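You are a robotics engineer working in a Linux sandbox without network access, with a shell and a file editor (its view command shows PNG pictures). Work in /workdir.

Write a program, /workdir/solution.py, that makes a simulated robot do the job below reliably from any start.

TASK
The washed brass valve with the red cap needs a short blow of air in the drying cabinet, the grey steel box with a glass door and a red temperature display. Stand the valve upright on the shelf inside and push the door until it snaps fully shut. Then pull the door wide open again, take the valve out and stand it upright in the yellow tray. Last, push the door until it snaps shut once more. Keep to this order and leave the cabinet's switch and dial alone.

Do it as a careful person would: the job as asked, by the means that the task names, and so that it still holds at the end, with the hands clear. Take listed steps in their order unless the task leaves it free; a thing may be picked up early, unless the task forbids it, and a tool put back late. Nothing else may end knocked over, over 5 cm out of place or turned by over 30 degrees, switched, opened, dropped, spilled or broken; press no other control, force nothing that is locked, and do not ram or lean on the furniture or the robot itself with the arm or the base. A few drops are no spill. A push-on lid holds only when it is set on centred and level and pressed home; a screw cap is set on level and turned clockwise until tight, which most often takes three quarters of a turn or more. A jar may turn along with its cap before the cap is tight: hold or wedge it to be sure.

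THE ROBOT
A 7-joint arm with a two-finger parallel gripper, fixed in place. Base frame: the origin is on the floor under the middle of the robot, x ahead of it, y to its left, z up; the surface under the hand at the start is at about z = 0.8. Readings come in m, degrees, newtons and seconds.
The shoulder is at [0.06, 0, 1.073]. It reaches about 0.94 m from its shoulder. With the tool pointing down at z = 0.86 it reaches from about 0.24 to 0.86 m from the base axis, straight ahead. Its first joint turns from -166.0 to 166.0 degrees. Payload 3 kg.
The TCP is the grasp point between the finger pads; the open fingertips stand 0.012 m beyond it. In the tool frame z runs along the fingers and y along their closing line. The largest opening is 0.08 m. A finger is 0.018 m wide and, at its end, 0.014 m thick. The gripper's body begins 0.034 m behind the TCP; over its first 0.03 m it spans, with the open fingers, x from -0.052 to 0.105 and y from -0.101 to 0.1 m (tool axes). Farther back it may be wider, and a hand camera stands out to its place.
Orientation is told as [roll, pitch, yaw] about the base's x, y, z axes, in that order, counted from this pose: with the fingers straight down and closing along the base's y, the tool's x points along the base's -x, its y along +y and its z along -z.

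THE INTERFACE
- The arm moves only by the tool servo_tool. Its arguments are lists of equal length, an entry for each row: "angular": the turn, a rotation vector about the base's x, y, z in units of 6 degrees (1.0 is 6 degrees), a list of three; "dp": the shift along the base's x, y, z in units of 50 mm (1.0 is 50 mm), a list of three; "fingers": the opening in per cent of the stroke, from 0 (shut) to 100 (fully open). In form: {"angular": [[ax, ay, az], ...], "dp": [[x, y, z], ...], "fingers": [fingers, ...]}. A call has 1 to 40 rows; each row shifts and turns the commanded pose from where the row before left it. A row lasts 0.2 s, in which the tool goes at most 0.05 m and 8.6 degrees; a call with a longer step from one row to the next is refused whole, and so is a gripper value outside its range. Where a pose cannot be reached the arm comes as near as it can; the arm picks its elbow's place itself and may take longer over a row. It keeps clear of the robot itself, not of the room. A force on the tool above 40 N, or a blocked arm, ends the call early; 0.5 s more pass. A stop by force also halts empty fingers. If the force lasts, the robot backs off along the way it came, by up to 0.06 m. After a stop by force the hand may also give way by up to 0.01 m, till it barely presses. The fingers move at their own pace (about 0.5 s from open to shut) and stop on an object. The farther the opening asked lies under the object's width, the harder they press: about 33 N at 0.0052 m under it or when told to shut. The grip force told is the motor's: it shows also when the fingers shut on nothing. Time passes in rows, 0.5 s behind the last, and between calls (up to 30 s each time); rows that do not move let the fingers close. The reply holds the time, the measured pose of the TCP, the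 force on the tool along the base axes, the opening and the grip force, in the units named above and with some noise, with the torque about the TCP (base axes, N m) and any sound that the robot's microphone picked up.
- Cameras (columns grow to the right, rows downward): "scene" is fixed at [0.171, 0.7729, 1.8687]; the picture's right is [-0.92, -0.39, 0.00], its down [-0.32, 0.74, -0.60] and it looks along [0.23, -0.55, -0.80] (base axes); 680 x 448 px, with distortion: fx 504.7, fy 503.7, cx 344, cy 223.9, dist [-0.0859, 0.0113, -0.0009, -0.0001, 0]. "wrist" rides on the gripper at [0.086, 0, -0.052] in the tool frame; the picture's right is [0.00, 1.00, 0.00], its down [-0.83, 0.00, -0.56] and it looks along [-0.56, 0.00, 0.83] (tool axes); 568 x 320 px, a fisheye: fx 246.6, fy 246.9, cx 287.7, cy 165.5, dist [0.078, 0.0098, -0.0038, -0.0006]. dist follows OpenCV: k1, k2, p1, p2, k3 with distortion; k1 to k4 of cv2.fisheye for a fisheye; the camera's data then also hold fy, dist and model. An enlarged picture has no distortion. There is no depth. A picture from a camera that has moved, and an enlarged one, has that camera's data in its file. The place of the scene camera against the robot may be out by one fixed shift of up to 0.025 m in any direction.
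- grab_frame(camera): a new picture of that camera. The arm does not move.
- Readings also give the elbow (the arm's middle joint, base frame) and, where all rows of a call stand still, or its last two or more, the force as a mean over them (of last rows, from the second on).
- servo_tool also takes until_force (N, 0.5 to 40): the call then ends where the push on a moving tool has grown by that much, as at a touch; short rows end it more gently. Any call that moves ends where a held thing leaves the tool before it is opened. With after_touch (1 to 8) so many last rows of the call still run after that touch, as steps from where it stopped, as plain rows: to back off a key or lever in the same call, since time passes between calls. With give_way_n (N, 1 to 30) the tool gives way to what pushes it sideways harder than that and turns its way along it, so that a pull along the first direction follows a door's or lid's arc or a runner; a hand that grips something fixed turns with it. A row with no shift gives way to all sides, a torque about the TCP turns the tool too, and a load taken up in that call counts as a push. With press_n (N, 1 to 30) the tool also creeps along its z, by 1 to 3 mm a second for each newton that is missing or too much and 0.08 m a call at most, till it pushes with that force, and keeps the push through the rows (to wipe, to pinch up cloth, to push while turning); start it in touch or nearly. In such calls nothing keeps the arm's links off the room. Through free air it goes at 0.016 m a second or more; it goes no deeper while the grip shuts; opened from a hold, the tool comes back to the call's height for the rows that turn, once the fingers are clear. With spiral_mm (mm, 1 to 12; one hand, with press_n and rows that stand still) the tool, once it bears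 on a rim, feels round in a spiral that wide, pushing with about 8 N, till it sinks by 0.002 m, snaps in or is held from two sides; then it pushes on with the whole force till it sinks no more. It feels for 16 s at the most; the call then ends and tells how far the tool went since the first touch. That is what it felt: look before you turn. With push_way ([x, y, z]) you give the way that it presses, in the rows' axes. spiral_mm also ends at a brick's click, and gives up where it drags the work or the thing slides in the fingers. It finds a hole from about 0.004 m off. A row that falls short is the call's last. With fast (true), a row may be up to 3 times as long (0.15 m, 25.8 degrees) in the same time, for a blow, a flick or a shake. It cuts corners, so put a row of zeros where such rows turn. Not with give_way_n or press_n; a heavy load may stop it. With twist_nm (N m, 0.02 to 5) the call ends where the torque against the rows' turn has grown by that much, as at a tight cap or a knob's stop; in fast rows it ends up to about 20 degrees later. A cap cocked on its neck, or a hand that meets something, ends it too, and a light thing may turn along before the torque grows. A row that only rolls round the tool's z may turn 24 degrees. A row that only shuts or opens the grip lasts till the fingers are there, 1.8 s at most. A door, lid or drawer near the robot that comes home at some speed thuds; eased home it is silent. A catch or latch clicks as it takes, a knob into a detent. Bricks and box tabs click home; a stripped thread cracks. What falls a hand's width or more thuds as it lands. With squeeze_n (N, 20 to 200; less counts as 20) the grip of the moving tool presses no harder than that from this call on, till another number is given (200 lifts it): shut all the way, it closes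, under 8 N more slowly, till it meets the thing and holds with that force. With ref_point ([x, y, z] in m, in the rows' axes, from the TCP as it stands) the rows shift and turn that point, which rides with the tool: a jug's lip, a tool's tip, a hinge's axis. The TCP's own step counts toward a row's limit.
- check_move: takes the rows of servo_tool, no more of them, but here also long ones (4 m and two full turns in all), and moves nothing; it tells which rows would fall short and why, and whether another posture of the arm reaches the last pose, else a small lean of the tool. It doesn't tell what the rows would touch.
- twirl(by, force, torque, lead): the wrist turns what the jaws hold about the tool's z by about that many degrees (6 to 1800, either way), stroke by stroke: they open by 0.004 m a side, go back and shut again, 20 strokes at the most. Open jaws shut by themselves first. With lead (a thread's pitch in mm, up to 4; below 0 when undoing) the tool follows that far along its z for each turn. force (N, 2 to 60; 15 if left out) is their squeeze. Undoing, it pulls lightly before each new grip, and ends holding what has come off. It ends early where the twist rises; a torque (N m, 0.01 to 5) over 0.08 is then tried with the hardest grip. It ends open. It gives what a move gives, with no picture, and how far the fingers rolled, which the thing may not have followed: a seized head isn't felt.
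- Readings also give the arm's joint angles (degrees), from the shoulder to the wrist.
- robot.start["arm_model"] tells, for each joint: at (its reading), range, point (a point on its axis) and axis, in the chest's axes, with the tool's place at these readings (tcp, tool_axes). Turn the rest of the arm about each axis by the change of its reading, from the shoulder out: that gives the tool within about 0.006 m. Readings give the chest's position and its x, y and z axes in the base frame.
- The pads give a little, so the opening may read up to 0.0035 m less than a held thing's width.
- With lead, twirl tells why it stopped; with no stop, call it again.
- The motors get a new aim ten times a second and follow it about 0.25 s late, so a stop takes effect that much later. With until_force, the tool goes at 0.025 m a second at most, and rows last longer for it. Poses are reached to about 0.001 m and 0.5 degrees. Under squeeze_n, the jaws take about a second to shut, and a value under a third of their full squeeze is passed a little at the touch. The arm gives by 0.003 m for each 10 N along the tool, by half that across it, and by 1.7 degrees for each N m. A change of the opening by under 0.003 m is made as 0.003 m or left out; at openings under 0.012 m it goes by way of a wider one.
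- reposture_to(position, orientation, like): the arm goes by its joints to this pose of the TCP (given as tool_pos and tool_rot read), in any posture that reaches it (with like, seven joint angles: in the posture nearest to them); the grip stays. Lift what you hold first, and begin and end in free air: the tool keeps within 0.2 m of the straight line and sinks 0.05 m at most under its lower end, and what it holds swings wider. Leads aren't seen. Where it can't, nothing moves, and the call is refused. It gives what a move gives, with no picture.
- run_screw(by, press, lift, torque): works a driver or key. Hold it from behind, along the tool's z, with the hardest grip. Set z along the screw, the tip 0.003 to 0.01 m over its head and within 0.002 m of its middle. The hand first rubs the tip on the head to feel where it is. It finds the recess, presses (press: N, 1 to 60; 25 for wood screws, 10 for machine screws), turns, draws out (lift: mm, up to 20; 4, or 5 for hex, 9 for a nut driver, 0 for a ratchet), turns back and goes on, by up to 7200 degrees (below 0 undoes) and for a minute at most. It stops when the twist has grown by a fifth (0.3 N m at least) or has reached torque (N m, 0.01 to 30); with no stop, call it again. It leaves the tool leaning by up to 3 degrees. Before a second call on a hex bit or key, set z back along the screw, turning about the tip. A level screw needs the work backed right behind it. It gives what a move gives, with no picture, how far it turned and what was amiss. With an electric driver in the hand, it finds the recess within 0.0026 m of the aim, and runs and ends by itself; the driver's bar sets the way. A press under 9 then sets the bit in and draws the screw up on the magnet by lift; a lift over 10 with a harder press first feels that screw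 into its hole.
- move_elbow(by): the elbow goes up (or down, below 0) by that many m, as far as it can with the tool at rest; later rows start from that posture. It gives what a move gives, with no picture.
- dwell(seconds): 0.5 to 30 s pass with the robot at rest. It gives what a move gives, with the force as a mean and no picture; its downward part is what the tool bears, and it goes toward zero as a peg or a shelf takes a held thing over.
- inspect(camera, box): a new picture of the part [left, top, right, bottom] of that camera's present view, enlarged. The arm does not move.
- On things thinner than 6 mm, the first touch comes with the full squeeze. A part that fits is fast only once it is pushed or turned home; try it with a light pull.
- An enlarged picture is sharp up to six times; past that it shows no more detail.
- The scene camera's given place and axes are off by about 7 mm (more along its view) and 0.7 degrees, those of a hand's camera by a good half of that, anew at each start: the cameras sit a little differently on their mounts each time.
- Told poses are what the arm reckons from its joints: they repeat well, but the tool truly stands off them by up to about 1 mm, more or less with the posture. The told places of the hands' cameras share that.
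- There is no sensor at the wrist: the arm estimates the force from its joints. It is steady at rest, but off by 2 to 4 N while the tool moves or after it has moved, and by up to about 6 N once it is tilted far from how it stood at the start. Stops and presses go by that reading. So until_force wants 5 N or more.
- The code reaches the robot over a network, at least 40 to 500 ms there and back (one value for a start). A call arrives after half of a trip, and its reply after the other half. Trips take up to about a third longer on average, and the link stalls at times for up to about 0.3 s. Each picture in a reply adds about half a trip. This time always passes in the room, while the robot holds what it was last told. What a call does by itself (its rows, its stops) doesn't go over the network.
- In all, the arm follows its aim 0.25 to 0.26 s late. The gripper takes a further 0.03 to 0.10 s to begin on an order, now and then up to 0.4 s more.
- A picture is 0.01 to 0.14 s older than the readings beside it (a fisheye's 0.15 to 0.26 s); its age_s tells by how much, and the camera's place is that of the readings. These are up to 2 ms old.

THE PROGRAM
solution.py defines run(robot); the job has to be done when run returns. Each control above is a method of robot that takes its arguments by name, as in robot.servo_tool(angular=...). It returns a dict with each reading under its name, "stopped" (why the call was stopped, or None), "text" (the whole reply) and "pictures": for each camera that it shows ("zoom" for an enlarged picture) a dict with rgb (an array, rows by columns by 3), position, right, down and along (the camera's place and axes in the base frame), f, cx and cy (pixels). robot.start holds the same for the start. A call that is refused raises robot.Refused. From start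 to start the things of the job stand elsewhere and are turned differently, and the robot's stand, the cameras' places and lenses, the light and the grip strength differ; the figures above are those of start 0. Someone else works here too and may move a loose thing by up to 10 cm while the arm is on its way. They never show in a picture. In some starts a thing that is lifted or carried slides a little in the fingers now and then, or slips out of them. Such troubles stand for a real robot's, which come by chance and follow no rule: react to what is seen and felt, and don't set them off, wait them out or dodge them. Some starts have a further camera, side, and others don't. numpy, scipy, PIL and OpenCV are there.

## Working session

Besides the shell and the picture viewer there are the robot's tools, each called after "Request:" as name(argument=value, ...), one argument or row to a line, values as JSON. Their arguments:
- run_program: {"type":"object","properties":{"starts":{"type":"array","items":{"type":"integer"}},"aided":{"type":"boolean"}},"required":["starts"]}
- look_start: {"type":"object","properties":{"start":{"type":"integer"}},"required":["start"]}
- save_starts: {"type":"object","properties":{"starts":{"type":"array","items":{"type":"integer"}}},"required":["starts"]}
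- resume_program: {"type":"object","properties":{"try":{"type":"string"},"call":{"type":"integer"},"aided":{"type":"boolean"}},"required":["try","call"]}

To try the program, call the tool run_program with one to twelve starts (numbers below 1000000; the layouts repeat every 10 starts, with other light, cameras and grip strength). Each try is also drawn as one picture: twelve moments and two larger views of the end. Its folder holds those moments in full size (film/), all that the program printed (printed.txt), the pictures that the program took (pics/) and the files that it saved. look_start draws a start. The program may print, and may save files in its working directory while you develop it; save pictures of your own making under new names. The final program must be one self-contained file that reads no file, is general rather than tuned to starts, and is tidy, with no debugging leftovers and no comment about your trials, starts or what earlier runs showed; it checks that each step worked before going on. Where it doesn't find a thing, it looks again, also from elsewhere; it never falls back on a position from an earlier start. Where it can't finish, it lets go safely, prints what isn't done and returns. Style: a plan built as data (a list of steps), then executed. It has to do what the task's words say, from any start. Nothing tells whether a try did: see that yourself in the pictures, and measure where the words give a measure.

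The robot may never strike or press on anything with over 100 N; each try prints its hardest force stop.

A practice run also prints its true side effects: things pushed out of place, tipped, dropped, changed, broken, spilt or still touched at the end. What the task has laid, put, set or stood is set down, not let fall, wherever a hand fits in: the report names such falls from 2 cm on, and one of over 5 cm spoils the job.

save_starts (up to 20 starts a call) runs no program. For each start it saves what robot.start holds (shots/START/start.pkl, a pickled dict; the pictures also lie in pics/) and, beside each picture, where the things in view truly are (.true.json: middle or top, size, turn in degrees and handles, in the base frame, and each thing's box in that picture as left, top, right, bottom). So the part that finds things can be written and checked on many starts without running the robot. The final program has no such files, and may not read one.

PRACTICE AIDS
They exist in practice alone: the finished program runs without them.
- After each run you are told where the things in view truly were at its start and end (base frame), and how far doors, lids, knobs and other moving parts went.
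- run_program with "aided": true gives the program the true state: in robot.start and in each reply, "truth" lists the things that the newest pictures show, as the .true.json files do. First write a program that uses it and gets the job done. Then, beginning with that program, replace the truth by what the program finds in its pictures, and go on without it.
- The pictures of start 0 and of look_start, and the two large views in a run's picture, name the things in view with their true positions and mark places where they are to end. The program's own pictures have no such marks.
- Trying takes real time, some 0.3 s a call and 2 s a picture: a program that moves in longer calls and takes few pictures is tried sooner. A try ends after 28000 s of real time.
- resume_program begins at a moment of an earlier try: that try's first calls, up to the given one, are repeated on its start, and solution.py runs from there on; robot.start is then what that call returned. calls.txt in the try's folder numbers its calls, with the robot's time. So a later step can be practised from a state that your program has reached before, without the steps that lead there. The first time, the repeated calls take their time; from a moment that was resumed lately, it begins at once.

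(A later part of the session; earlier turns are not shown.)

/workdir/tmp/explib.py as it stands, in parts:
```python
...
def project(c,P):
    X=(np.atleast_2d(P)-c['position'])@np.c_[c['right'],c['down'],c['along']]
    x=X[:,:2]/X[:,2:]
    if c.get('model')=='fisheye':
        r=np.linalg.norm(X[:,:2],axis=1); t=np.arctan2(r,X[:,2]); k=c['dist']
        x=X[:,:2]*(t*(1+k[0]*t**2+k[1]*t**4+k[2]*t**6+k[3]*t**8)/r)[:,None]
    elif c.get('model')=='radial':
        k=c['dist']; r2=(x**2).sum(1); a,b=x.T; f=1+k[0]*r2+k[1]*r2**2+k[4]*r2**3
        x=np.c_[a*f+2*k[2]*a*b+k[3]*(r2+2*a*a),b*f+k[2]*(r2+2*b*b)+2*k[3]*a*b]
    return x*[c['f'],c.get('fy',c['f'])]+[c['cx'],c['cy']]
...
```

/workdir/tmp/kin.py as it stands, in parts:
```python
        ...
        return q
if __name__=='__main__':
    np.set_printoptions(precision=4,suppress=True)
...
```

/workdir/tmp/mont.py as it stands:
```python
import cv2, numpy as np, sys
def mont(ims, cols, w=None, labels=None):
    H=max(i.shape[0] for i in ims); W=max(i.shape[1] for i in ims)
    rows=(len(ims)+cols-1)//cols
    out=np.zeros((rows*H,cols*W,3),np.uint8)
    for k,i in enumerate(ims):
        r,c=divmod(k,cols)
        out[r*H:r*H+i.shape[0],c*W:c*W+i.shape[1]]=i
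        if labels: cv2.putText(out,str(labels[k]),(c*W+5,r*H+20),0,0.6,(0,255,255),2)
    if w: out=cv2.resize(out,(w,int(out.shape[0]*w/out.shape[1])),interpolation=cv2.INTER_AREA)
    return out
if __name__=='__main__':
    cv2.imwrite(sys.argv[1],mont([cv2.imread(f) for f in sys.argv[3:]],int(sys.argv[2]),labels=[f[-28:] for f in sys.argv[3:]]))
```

Request:
run_program(
  starts=[5],
  aided=true,
)

```text
start 5: the program ran to its end; ended at 40 s after 47 calls; force stops 0; side effects: none; picture: runs/003_start5/film.png
truly, at the start (base frame, m): relief valve middle [0.467, 0.111, 0.845], turned 132.0 degrees; drying shelf top [0.74, 0.26, 0.886], turned -90.0 degrees; dryer door middle [0.402, 0.465, 0.98], turned to 100.0 degrees (shut 0.0, open 110.0); stripped parts tray top [0.495, -0.398, 0.804], turned -55.0 degrees; setting cap middle [0.467, 0.111, 0.903], turned to 0.0 degrees (shut 0.0, open 180.0); dryer heat dial middle [0.588, 0.014, 1.01], turned to 0.0 degrees (shut 0.0, open 120.0); fan switch middle [0.588, 0.014, 0.9], turned to 90.0 degrees (shut 0.0, open 90.0)
truly, at the end (base frame, m): relief valve middle [0.467, 0.111, 0.845], turned 132.0 degrees; drying shelf top [0.74, 0.26, 0.886], turned -90.0 degrees; dryer door middle [0.402, 0.465, 0.98], turned to 100.0 degrees (shut 0.0, open 110.0); stripped parts tray top [0.495, -0.398, 0.804], turned -55.0 degrees
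truly, parts that move: dryer door turns from 0 (shut) to 110 (open) degrees: 100 at the start, 100 to 100 on the way, 100 at the end; setting cap turns from 0 (shut) to 180 (open) degrees: 0 at the start, 0 to 0 on the way, 0 at the end; dryer heat dial turns from 0 (shut) to 120 (open) degrees: 0 at the start, 0 to 0 on the way, 0 at the end; fan switch turns from 0 (shut) to 90 (open) degrees: 90 at the start, 90 to 90 on the way, 90 at the end
go [0.36 0.15 1.3 ] -> [0.3597, 0.1492, 1.3008] [0.1, 0.0, 0.1] [31.5, -36.9, -3.2, 119.2, -1.8, 97.6, 28.7] F [0.6, 0.0, 0.6] 0.0799 0.1 None
go [0.3874 0.1646 1.3026] -> [0.3883, 0.1651, 1.3025] [-0.1, -3.1, 9.5] [33.6, -33.3, -4.2, 117.2, -3.5, 93.3, 20.4] F [0.4, -0.5, -1.0] 0.0799 0.0 None
go [ 0.3496 -0.0397  1.1886] -> [0.3488, -0.0391, 1.1877] [0.1, -24.5, 37.2] [29.3, -74.4, -30.8, 154.3, -20.9, 73.7, -21.6] F [1.4, -0.4, -0.7] 0.0799 0.1 None
go [0.3958 0.0724 1.0406] -> [0.3823, 0.0394, 1.0839] [-0.9, -37.4, 20.5] [49.3, -89.8, -51.4, 173.6, -68.9, 60.2, 28.2] F [1.3, 0.7, -1.4] 0.0799 0.1 None
go [0.3735 0.2708 1.0423] -> [0.3821, 0.0399, 1.0846] [-0.9, -37.4, 20.5] [49.9, -90.2, -51.5, 173.5, -69.3, 60.8, 28.6] F [1.9, 0.3, -1.4] 0.0799 0.2 None
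go [0.3951 0.2692 1.3759] -> [0.3957, 0.268, 1.3744] [-0.1, 16.0, 16.5] [88.1, -5.9, -47.9, 74.9, 2.5, 123.7, 25.5] F [0.6, -0.7, -0.6] 0.0799 0.1 None
go [0.1717 0.5713 1.2857] -> [0.1715, 0.5713, 1.2851] [0.0, 8.5, -21.9] [94.6, 5.6, -20.2, 80.8, 10.4, 92.9, 97.0] F [1.7, -0.3, 0.5] 0.0799 0.0 None
go [0.143  0.5828 1.0921] -> [0.1438, 0.5831, 1.0927] [-0.1, -26.4, -21.8] [101.4, 12.0, -13.1, 100.6, -22.4, 78.3, 116.9] F [1.3, -0.2, 0.6] 0.0799 0.0 None
go [0.1496 0.508  1.0891] -> [0.1492, 0.5087, 1.0895] [0.3, -24.9, 4.7] [99.9, -7.9, -12.1, 126.9, -30.4, 61.0, 98.2] F [1.1, 1.0, -0.8] 0.0799 0.1 None
go [0.1308 0.5065 1.3406] -> [0.1304, 0.5057, 1.3401] [-0.4, 5.0, 4.5] [100.0, -2.8, -19.2, 81.3, 4.0, 102.9, 77.2] F [1.2, -0.3, 0.3] 0.0799 0.0 None
go [0.4 0.2 1.4] -> [0.3998, 0.2014, 1.3998] [0.0, 0.1, -0.1] [92.5, -28.6, -38.5, 88.2, -18.9, 113.8, 49.8] F [0.7, 0.3, -0.5] 0.0799 0.2 None
go [0.42 0.2  1.4 ] -> [0.4204, 0.1993, 1.3998] [46.3, -0.1, -9.7] [87.0, -57.6, -38.2, 118.7, -11.9, 67.8, 61.1] F [1.2, -0.8, 0.2] 0.0799 0.0 None
go [0.42 0.2  1.4 ] -> [0.4206, 0.2006, 1.3995] [0.0, -46.3, 80.6] [107.6, -72.1, -39.2, 116.8, -34.2, 76.1, -12.5] F [-0.5, 0.4, -1.2] 0.0799 0.0 None
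go [0.4206 0.2006 1.3995] -> [0.4206, 0.2006, 1.3995] [0.3, -46.3, 80.2] [107.6, -72.1, -39.2, 116.8, -34.1, 76.1, -12.3] F [-0.6, 0.3, -1.0] 0.0 27.3 None
```

```bash
cd /workdir && ls runs/003_start5/pics/*.png | xargs -n1 basename | tr '\n' ' '; Z=(runs/003_start5/pics/*_zoom.png); python3 tmp/mont.py tmp/a.png 3 ${Z[@]:0:6}; python3 tmp/mont.py tmp/b.png 3 ${Z[@]:10:6}; python3 tmp/mont.py tmp/c.png 3 ${Z[@]: -7:6}
```

```text
000_scene.png 000_side.png 000_wrist.png 003_wrist.png 004_zoom.png 005_zoom.png 008_wrist.png 009_zoom.png 010_zoom.png 012_wrist.png 013_zoom.png 014_zoom.png 015_zoom.png 017_wrist.png 018_zoom.png 020_zoom.png 021_zoom.png 023_wrist.png 024_zoom.png 025_zoom.png 028_wrist.png 029_zoom.png 031_wrist.png 032_zoom.png 035_wrist.png 036_zoom.png 038_wrist.png 042_zoom.png 043_zoom.png 046_zoom.png 047_zoom.png 048_wrist.png 049_zoom.png 051_zoom.png 052_wrist.png 053_zoom.png 
```

View /workdir/tmp/a.png

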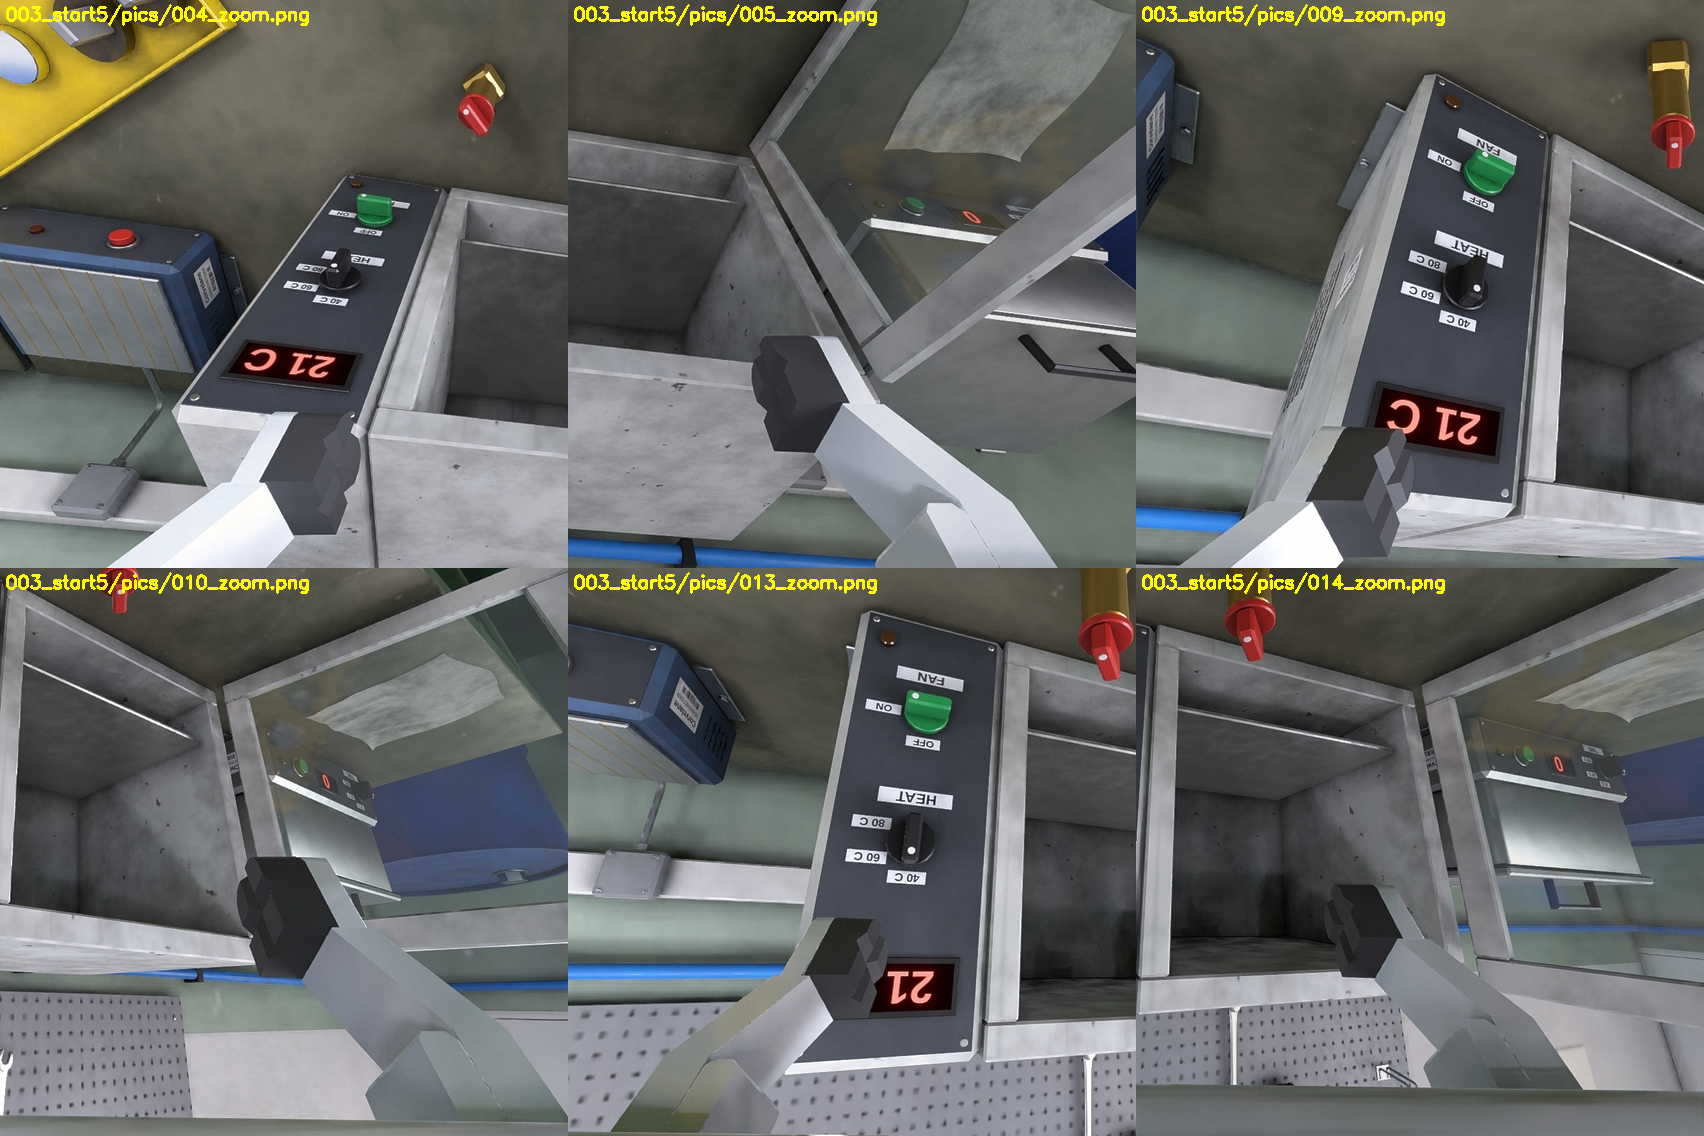

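View /workdir/tmp/b.png

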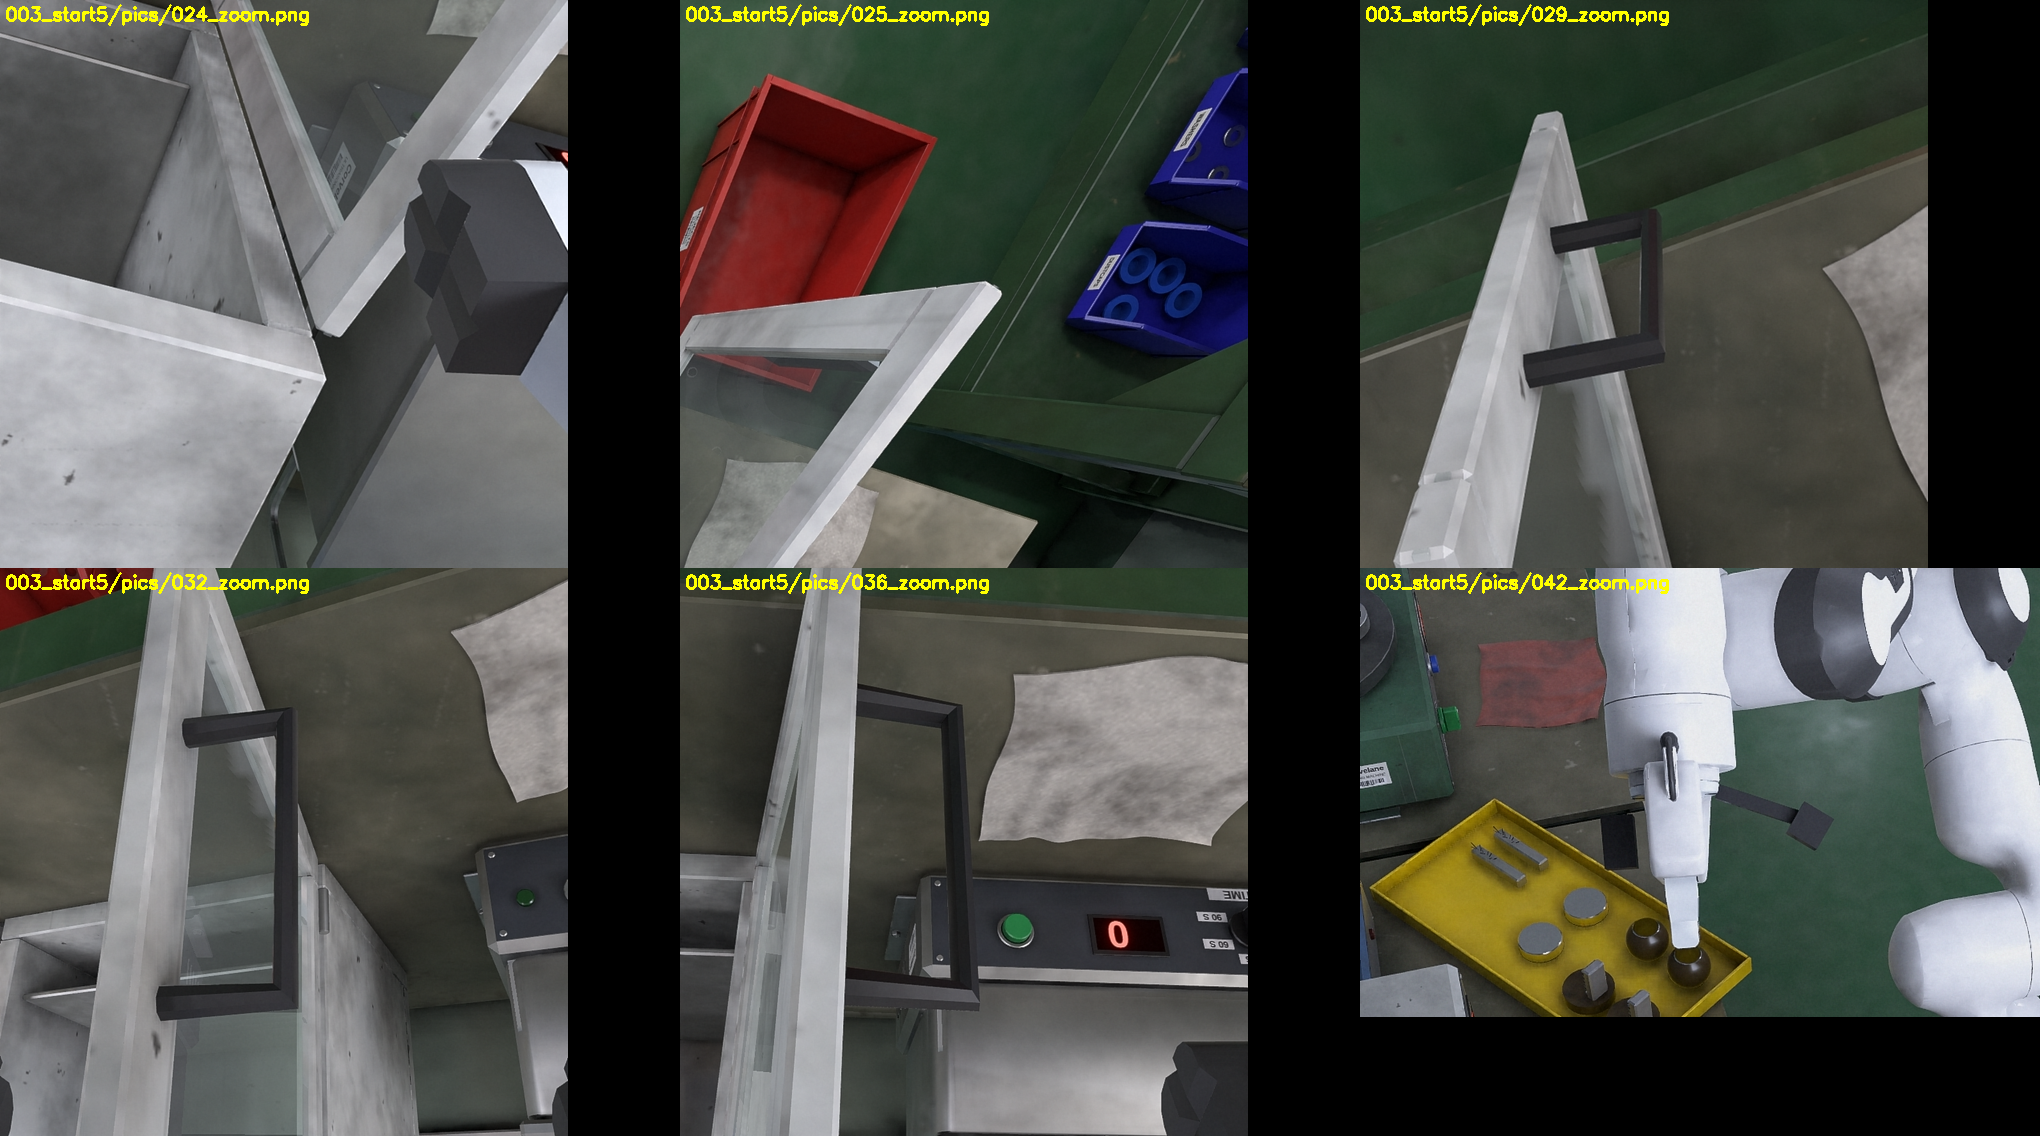

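View /workdir/tmp/c.png

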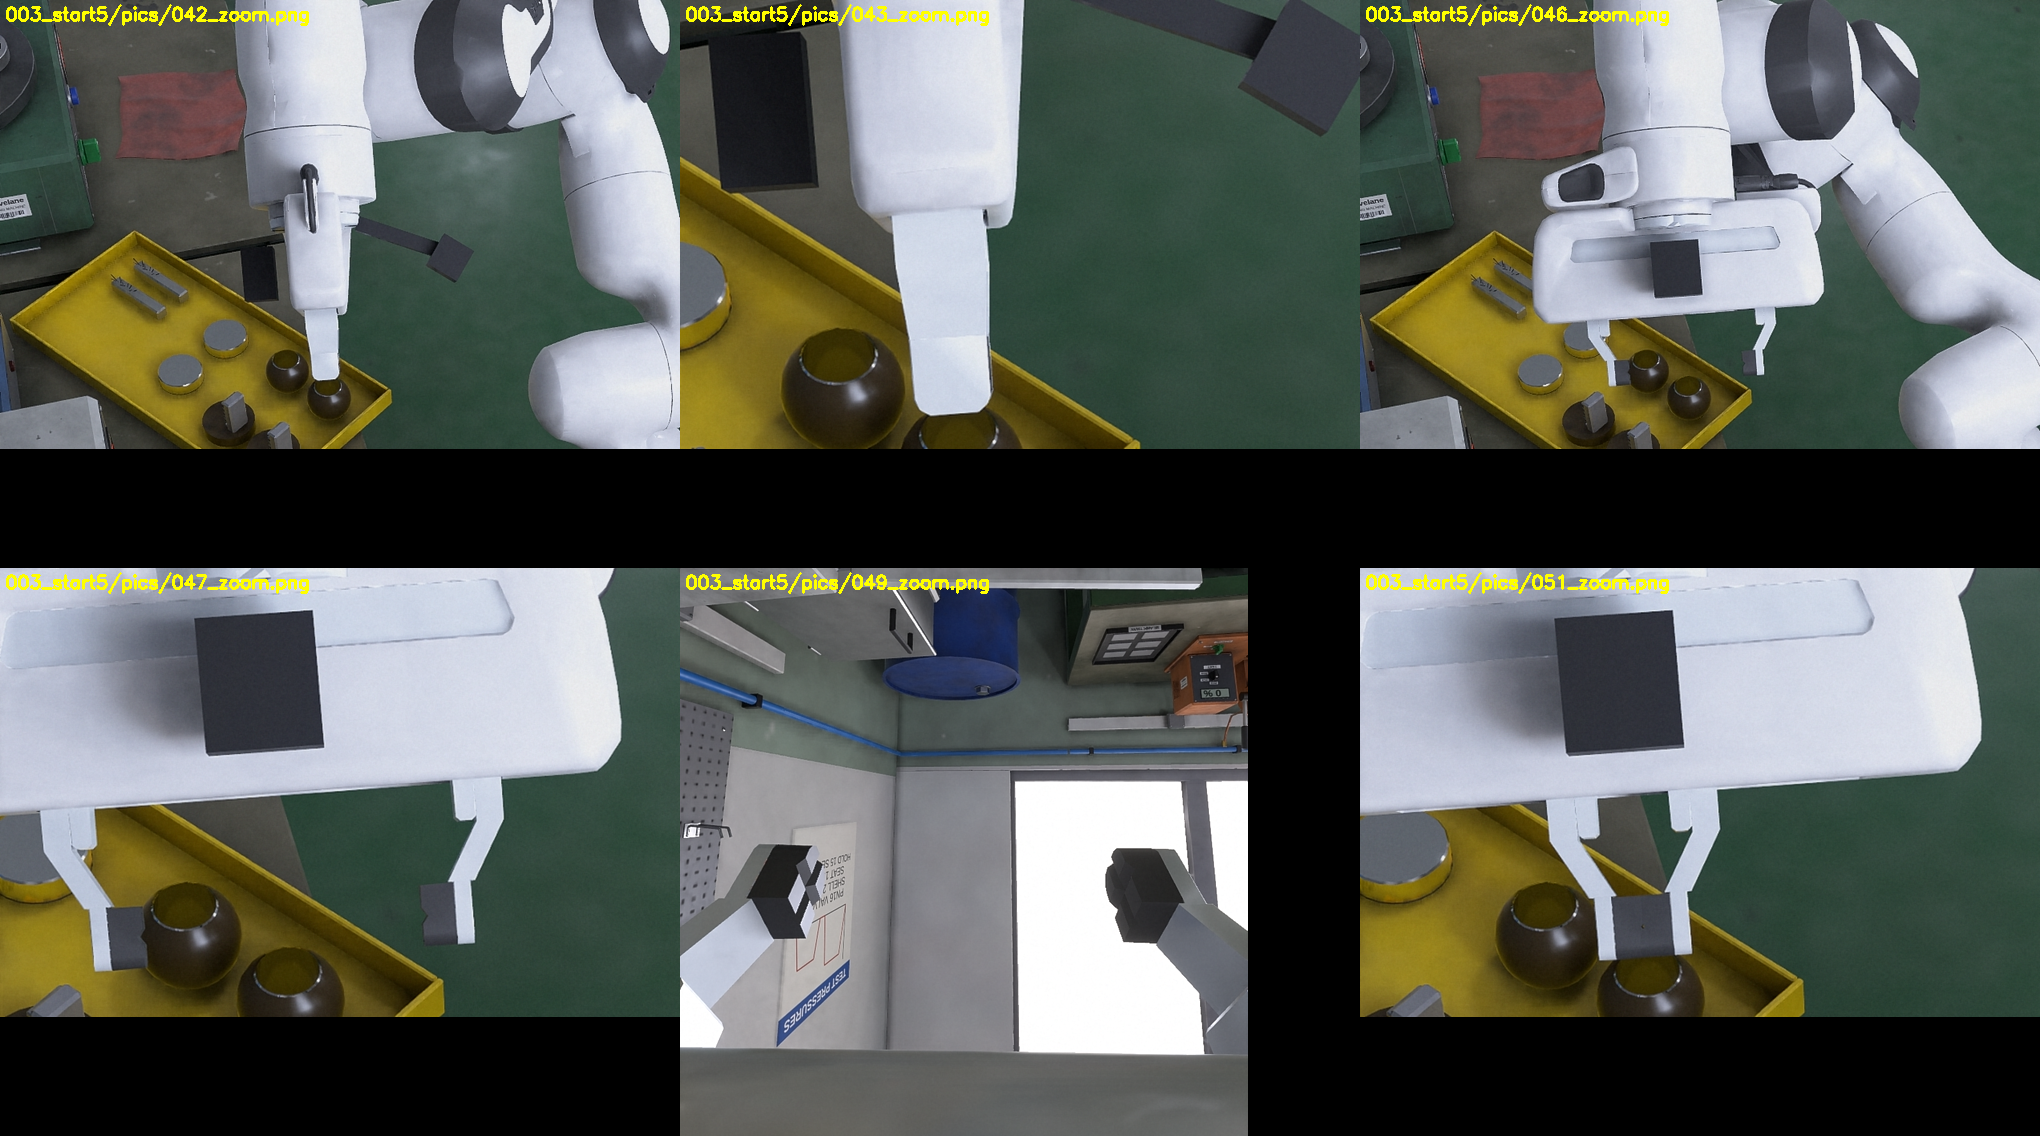

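```bash
cd /workdir && cat > tmp/ba.py <<'E'
import sys,glob,json,cv2,numpy as np,itertools,pickle
sys.path.insert(0,'tmp')
from explib import *
from scipy.optimize import least_squares
np.set_printoptions(precision=4,suppress=True,linewidth=150)
def load(f):
    c=json.load(open(f[:-4]+'.json')); c={k:(np.array(v) if isinstance(v,list) else v) for k,v in c.items()}; c['rgb']=cv2.imread(f)[...,::-1].copy(); c['name']=f.split('/')[-1]; return c
def corr(c,x):
    c=dict(c); R=np.c_[c['right'],c['down'],c['along']]; c['position']=c['position']+R@x[:3]; R=R@Rot.from_rotvec(x[3:]).as_matrix(); c['right'],c['down'],c['along']=R.T; return c
def rays(c,uv):
    x=(np.atleast_2d(uv)-[c['cx'],c['cy']])/[c['f'],c.get('fy',c['f'])]
    if c.get('model')=='fisheye':
        td=np.linalg.norm(x,axis=1); t=td.copy(); k=c['dist']
        for _ in range(12): t=td/(1+k[0]*t**2+k[1]*t**4+k[2]*t**6+k[3]*t**8)
        d=np.c_[x*(np.sin(t)/td)[:,None],np.cos(t)]
    else: d=np.c_[x,np.ones(len(x))]
    d=d@np.array([c['right'],c['down'],c['along']]); return d/np.linalg.norm(d,axis=1)[:,None]
def ortho(c,o,a,b,na,nb,res):
    A,B=np.meshgrid(np.arange(na)*res,np.arange(nb)*res)
    P=np.array(o)+A.reshape(-1,1)*np.array(a)+B.reshape(-1,1)*np.array(b)
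    uv=project(c,P).astype(np.float32).reshape(nb,na,2)
    return cv2.remap(c['rgb'],uv[...,0],uv[...,1],cv2.INTER_CUBIC)
if __name__=='__main__':
    cs=[load(f) for f in sorted(glob.glob('runs/003_start5/pics/*.png')) if ('zoom' in f or 'wrist' in f) and int(f.split('/')[-1][:3])<40]
    sift=cv2.SIFT_create(contrastThreshold=0.02,enable_precise_upscale=True)
    F=[sift.detectAndCompute(cv2.cvtColor(c['rgb'],cv2.COLOR_RGB2GRAY),None) for c in cs]
    def res(x,M):
        out=[]
        for i,j,a,b in M:
            ci,cj=corr(cs[i],x),corr(cs[j],x); ra,rb=rays(ci,a),rays(cj,b); t=cj['position']-ci['position']; t/=np.linalg.norm(t)
            n=np.cross(ra,t); m=np.cross(rb,t); e=(n*rb).sum(1)/np.sqrt((n**2).sum(1)/cs[j]['f']**2+(m**2).sum(1)/cs[i]['f']**2); out.append(e)
        return np.concatenate(out)
    M=[]
    for i,j in itertools.combinations(range(len(cs)),2):
        if np.linalg.norm(cs[i]['position']-cs[j]['position'])<0.03: continue
        ms=[a for a,b in cv2.BFMatcher().knnMatch(F[i][1],F[j][1],k=2) if a.distance<0.7*b.distance]
        if len(ms)<4: continue
        a=np.array([F[i][0][m.queryIdx].pt for m in ms]); b=np.array([F[j][0][m.trainIdx].pt for m in ms])
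        k=np.abs(res(np.zeros(6),[(i,j,a,b)]))<6
        if k.sum()>3: M.append((i,j,a[k],b[k]))
    r=least_squares(lambda x:res(x,M),np.zeros(6),loss='cauchy',f_scale=0.4,x_scale=0.01)
    print(r.x*1000,len(r.fun),np.median(np.abs(r.fun)),np.median(np.abs(res(np.zeros(6),M))),np.sqrt(np.diag(np.linalg.inv(r.jac.T@r.jac)))*400)
    np.save('tmp/x5.npy',r.x)
    from mont import mont
    ims=[]
    for n in ('004','009','013','008'):
        c=corr([c for c in cs if c['name'].startswith(n)][0],r.x)
        im=ortho(c,[0.599,0.14,1.18],[0,-1,0],[0,0,-1],440,800,0.0005)[...,::-1].copy()
        for k in range(0,800,40): cv2.line(im,(0,k),(12,k),(0,255,255),1); cv2.putText(im,'%.2f'%(1.18-k*.0005),(14,k+4),0,0.35,(0,255,255))
        for k in range(0,440,40): cv2.line(im,(k,788),(k,800),(0,255,255),1); cv2.putText(im,'%.2f'%(0.14-k*.0005),(k-12,785),0,0.35,(0,255,255))
        ims.append(im)
    cv2.imwrite('tmp/a.png',mont(ims,4))
E
python3 tmp/ba.py
```

```text
[-3.4043  2.5509 -1.8747 -4.4325  0.0241 -9.4387] 1412 0.32819631209437883 0.6611569682995893 [0.3184 0.5598 0.4978 0.6743 0.5687 0.4445]
```

View /workdir/tmp/a.png

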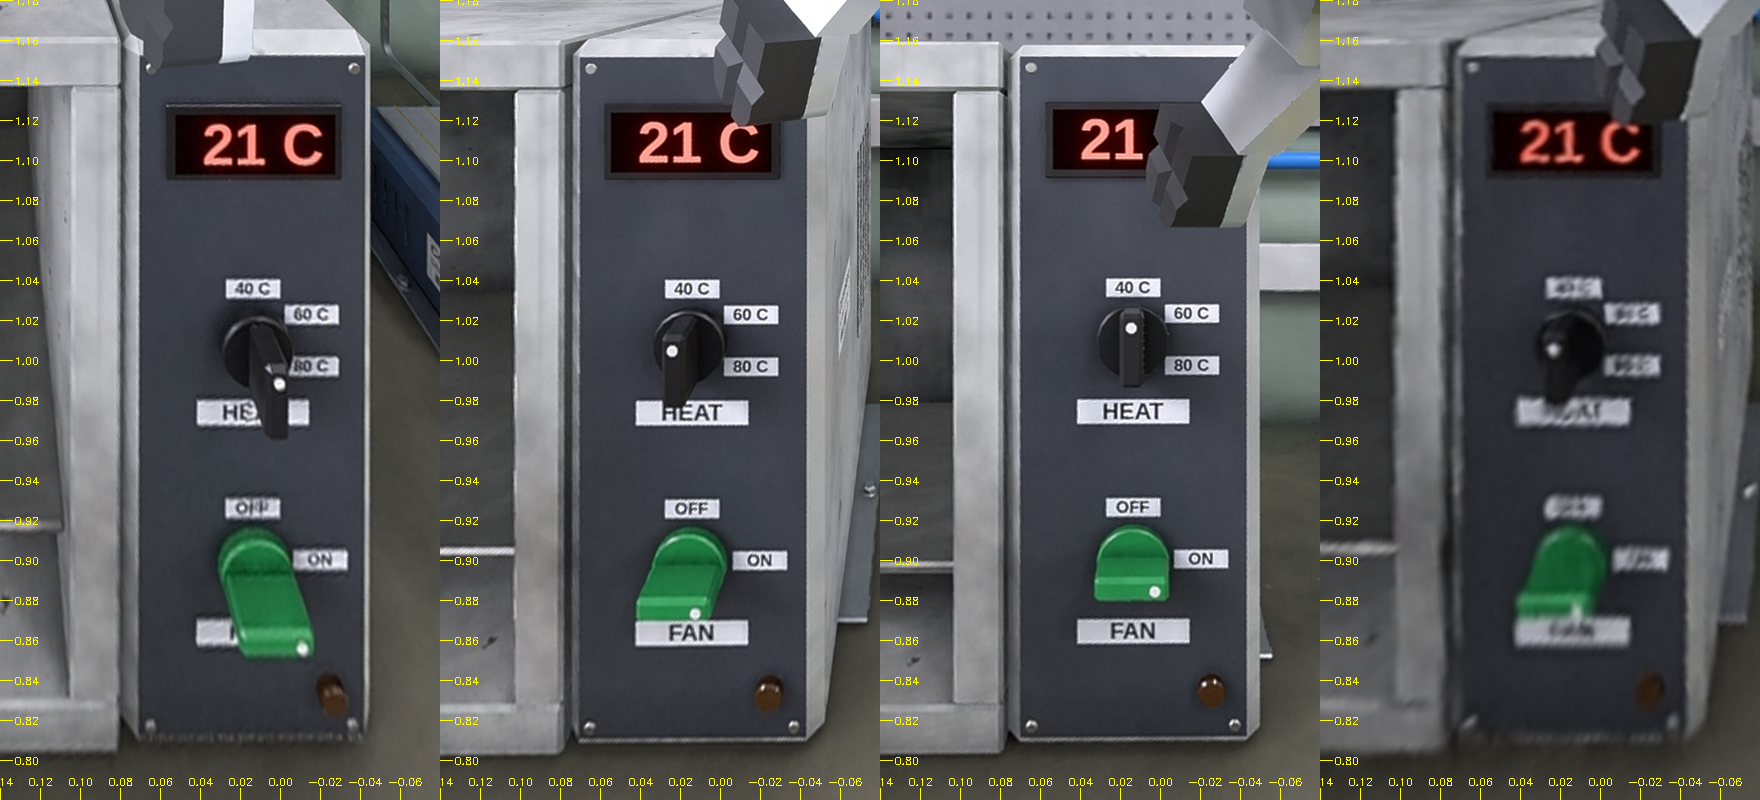

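```bash
cd /workdir && cat > tmp/m2.py <<'E'
import sys; sys.path.insert(0,'tmp')
from ba import *
from mont import mont
x=np.load('tmp/x5.npy')
def C(n): return corr(load(glob.glob(f'runs/003_start5/pics/{n}_*.png')[0]),x)
def grid(c,o,a,b,na,nb,res,a0,sa,b0,sb,step=40):
    im=ortho(c,o,a,b,na,nb,res)[...,::-1].copy()
    for k in range(0,nb,step): cv2.line(im,(0,k),(12,k),(0,255,255),1); cv2.putText(im,'%.3f'%(b0+sb*k*res),(14,k+4),0,0.35,(0,255,255))
    for k in range(0,na,step): cv2.line(im,(k,nb-12),(k,nb),(0,255,255),1); cv2.putText(im,'%.3f'%(a0+sa*k*res),(k-14,nb-15),0,0.3,(0,255,255))
    return im
if __name__=='__main__':
    ims=[grid(C(n),[0.6,0.48,1.18],[0,-1,0],[0,0,-1],600,400,0.001,0.48,-1,1.18,-1) for n in ('003','014','005')]
    piv=np.array([0.583,0.44,0]); a=np.array([np.cos(np.radians(170)),np.sin(np.radians(170)),0]); n=np.array([a[1],-a[0],0])
    print(n)
    ims.append(grid(C('008'),piv-0.016*n-0.04*a+[0,0,1.18],a,[0,0,-1],600,400,0.001,-0.04,1,1.18,-1))
    ims.append(grid(C('025'),piv-0.016*n+0.2*a+[0,0,1.18],a,[0,0,-1],600,400,0.0005,0.2,1,1.18,-1))
    ims.append(grid(C('024'),[0.48,0.52,1.155],[1,0,0],[0,-1,0],600,400,0.0004,0.48,1,0.52,-1,50))
    for k in ('029','032','036'):
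        ims.append(grid(C(k),piv+0.338*a-0.06*n+[0,0,1.08],n,[0,0,-1],600,400,0.0005,-0.06,1,1.08,-1))
    cv2.imwrite('tmp/a.png',mont(ims,3))
E
python3 tmp/m2.py
```

```text
[0.1736 0.9848 0.    ]
```

View /workdir/tmp/a.png

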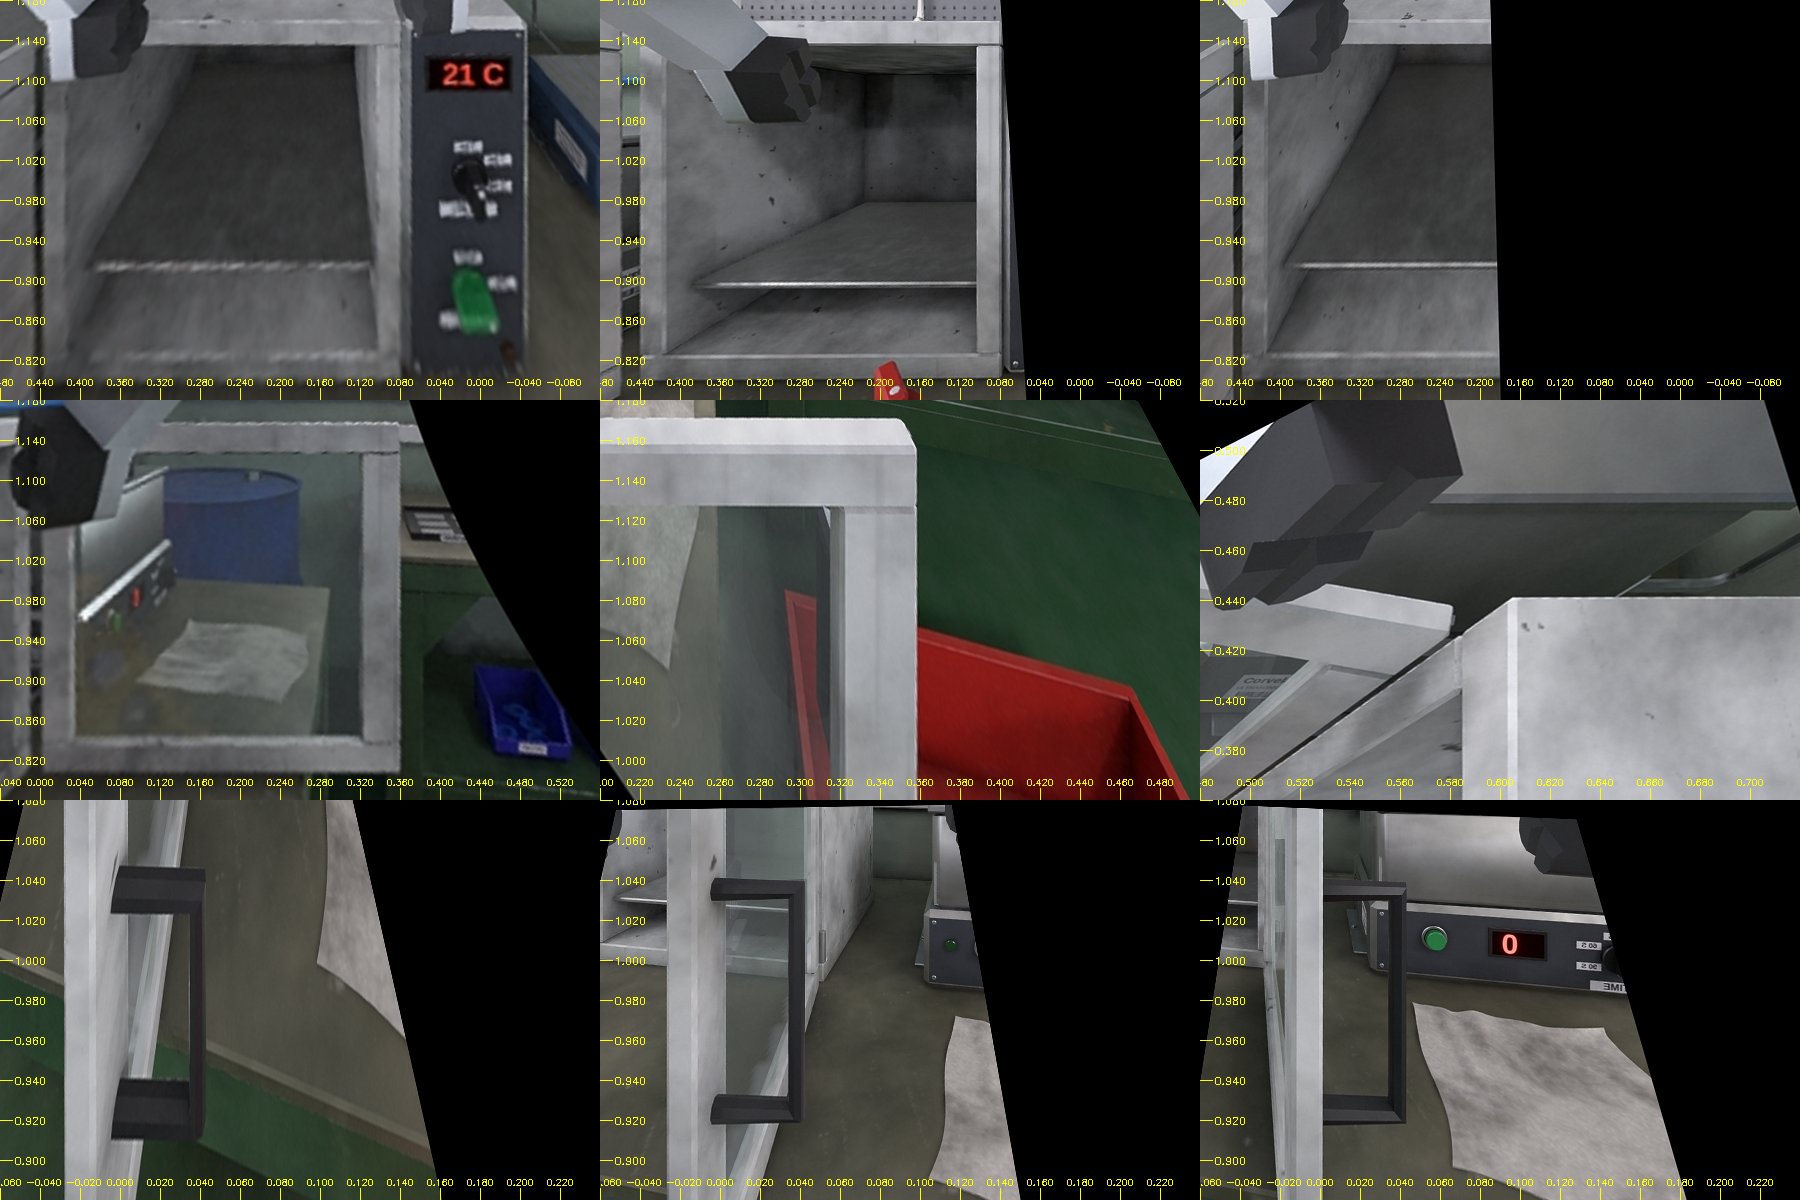

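```bash
cd /workdir && cat > tmp/m3.py <<'E'
import sys; sys.path.insert(0,'tmp')
from m2 import *
def draw(c,P,yaw,half=0.08):
    im=cv2.resize(c['rgb'][...,::-1],None,fx=4,fy=4,interpolation=cv2.INTER_CUBIC)
    R=Rot.from_euler('z',yaw,degrees=True).as_matrix()
    t=np.linspace(0,2*np.pi,40)
    def poly(Q): cv2.polylines(im,[np.int32(((project(c,np.array(Q)@R.T+P)+0.5)*4-0.5)*16)],True,(255,255,0),1,cv2.LINE_AA,4)
    def circ(r,z): poly(np.c_[r*np.cos(t),r*np.sin(t),z+0*t])
    def rect(a,b,z): poly([[a,b,z],[-a,b,z],[-a,-b,z],[a,-b,z]])
    rect(.017,.017,0); rect(.017,.017,0.03); circ(.014,.03); circ(.016,.09); circ(.016,.094); rect(.015,.005,.116)
    for s in(1,):
        poly(np.c_[0.007*np.cos(t),0*t-s*0.017,0.05+0.007*np.sin(t)])
        poly(np.c_[0*t+s*0.017,0.007*np.cos(t),0.05+0.007*np.sin(t)])
    u,v=((project(c,P+[0,0,0.06])[0])*4).astype(int); h=int(half*c['f']/np.linalg.norm(c['position']-P)*4)
    im=cv2.copyMakeBorder(im,h,h,h,h,0)
    return cv2.resize(im[v:v+2*h,u:u+2*h],(600,600),interpolation=cv2.INTER_AREA)
P=np.array([0.467,0.111,0.8])
cv2.imwrite('tmp/a.png',mont([draw(C(n),P,132,0.09) for n in('015','009','004')],3))
E
python3 tmp/m3.py
```

```text
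(no output)
```

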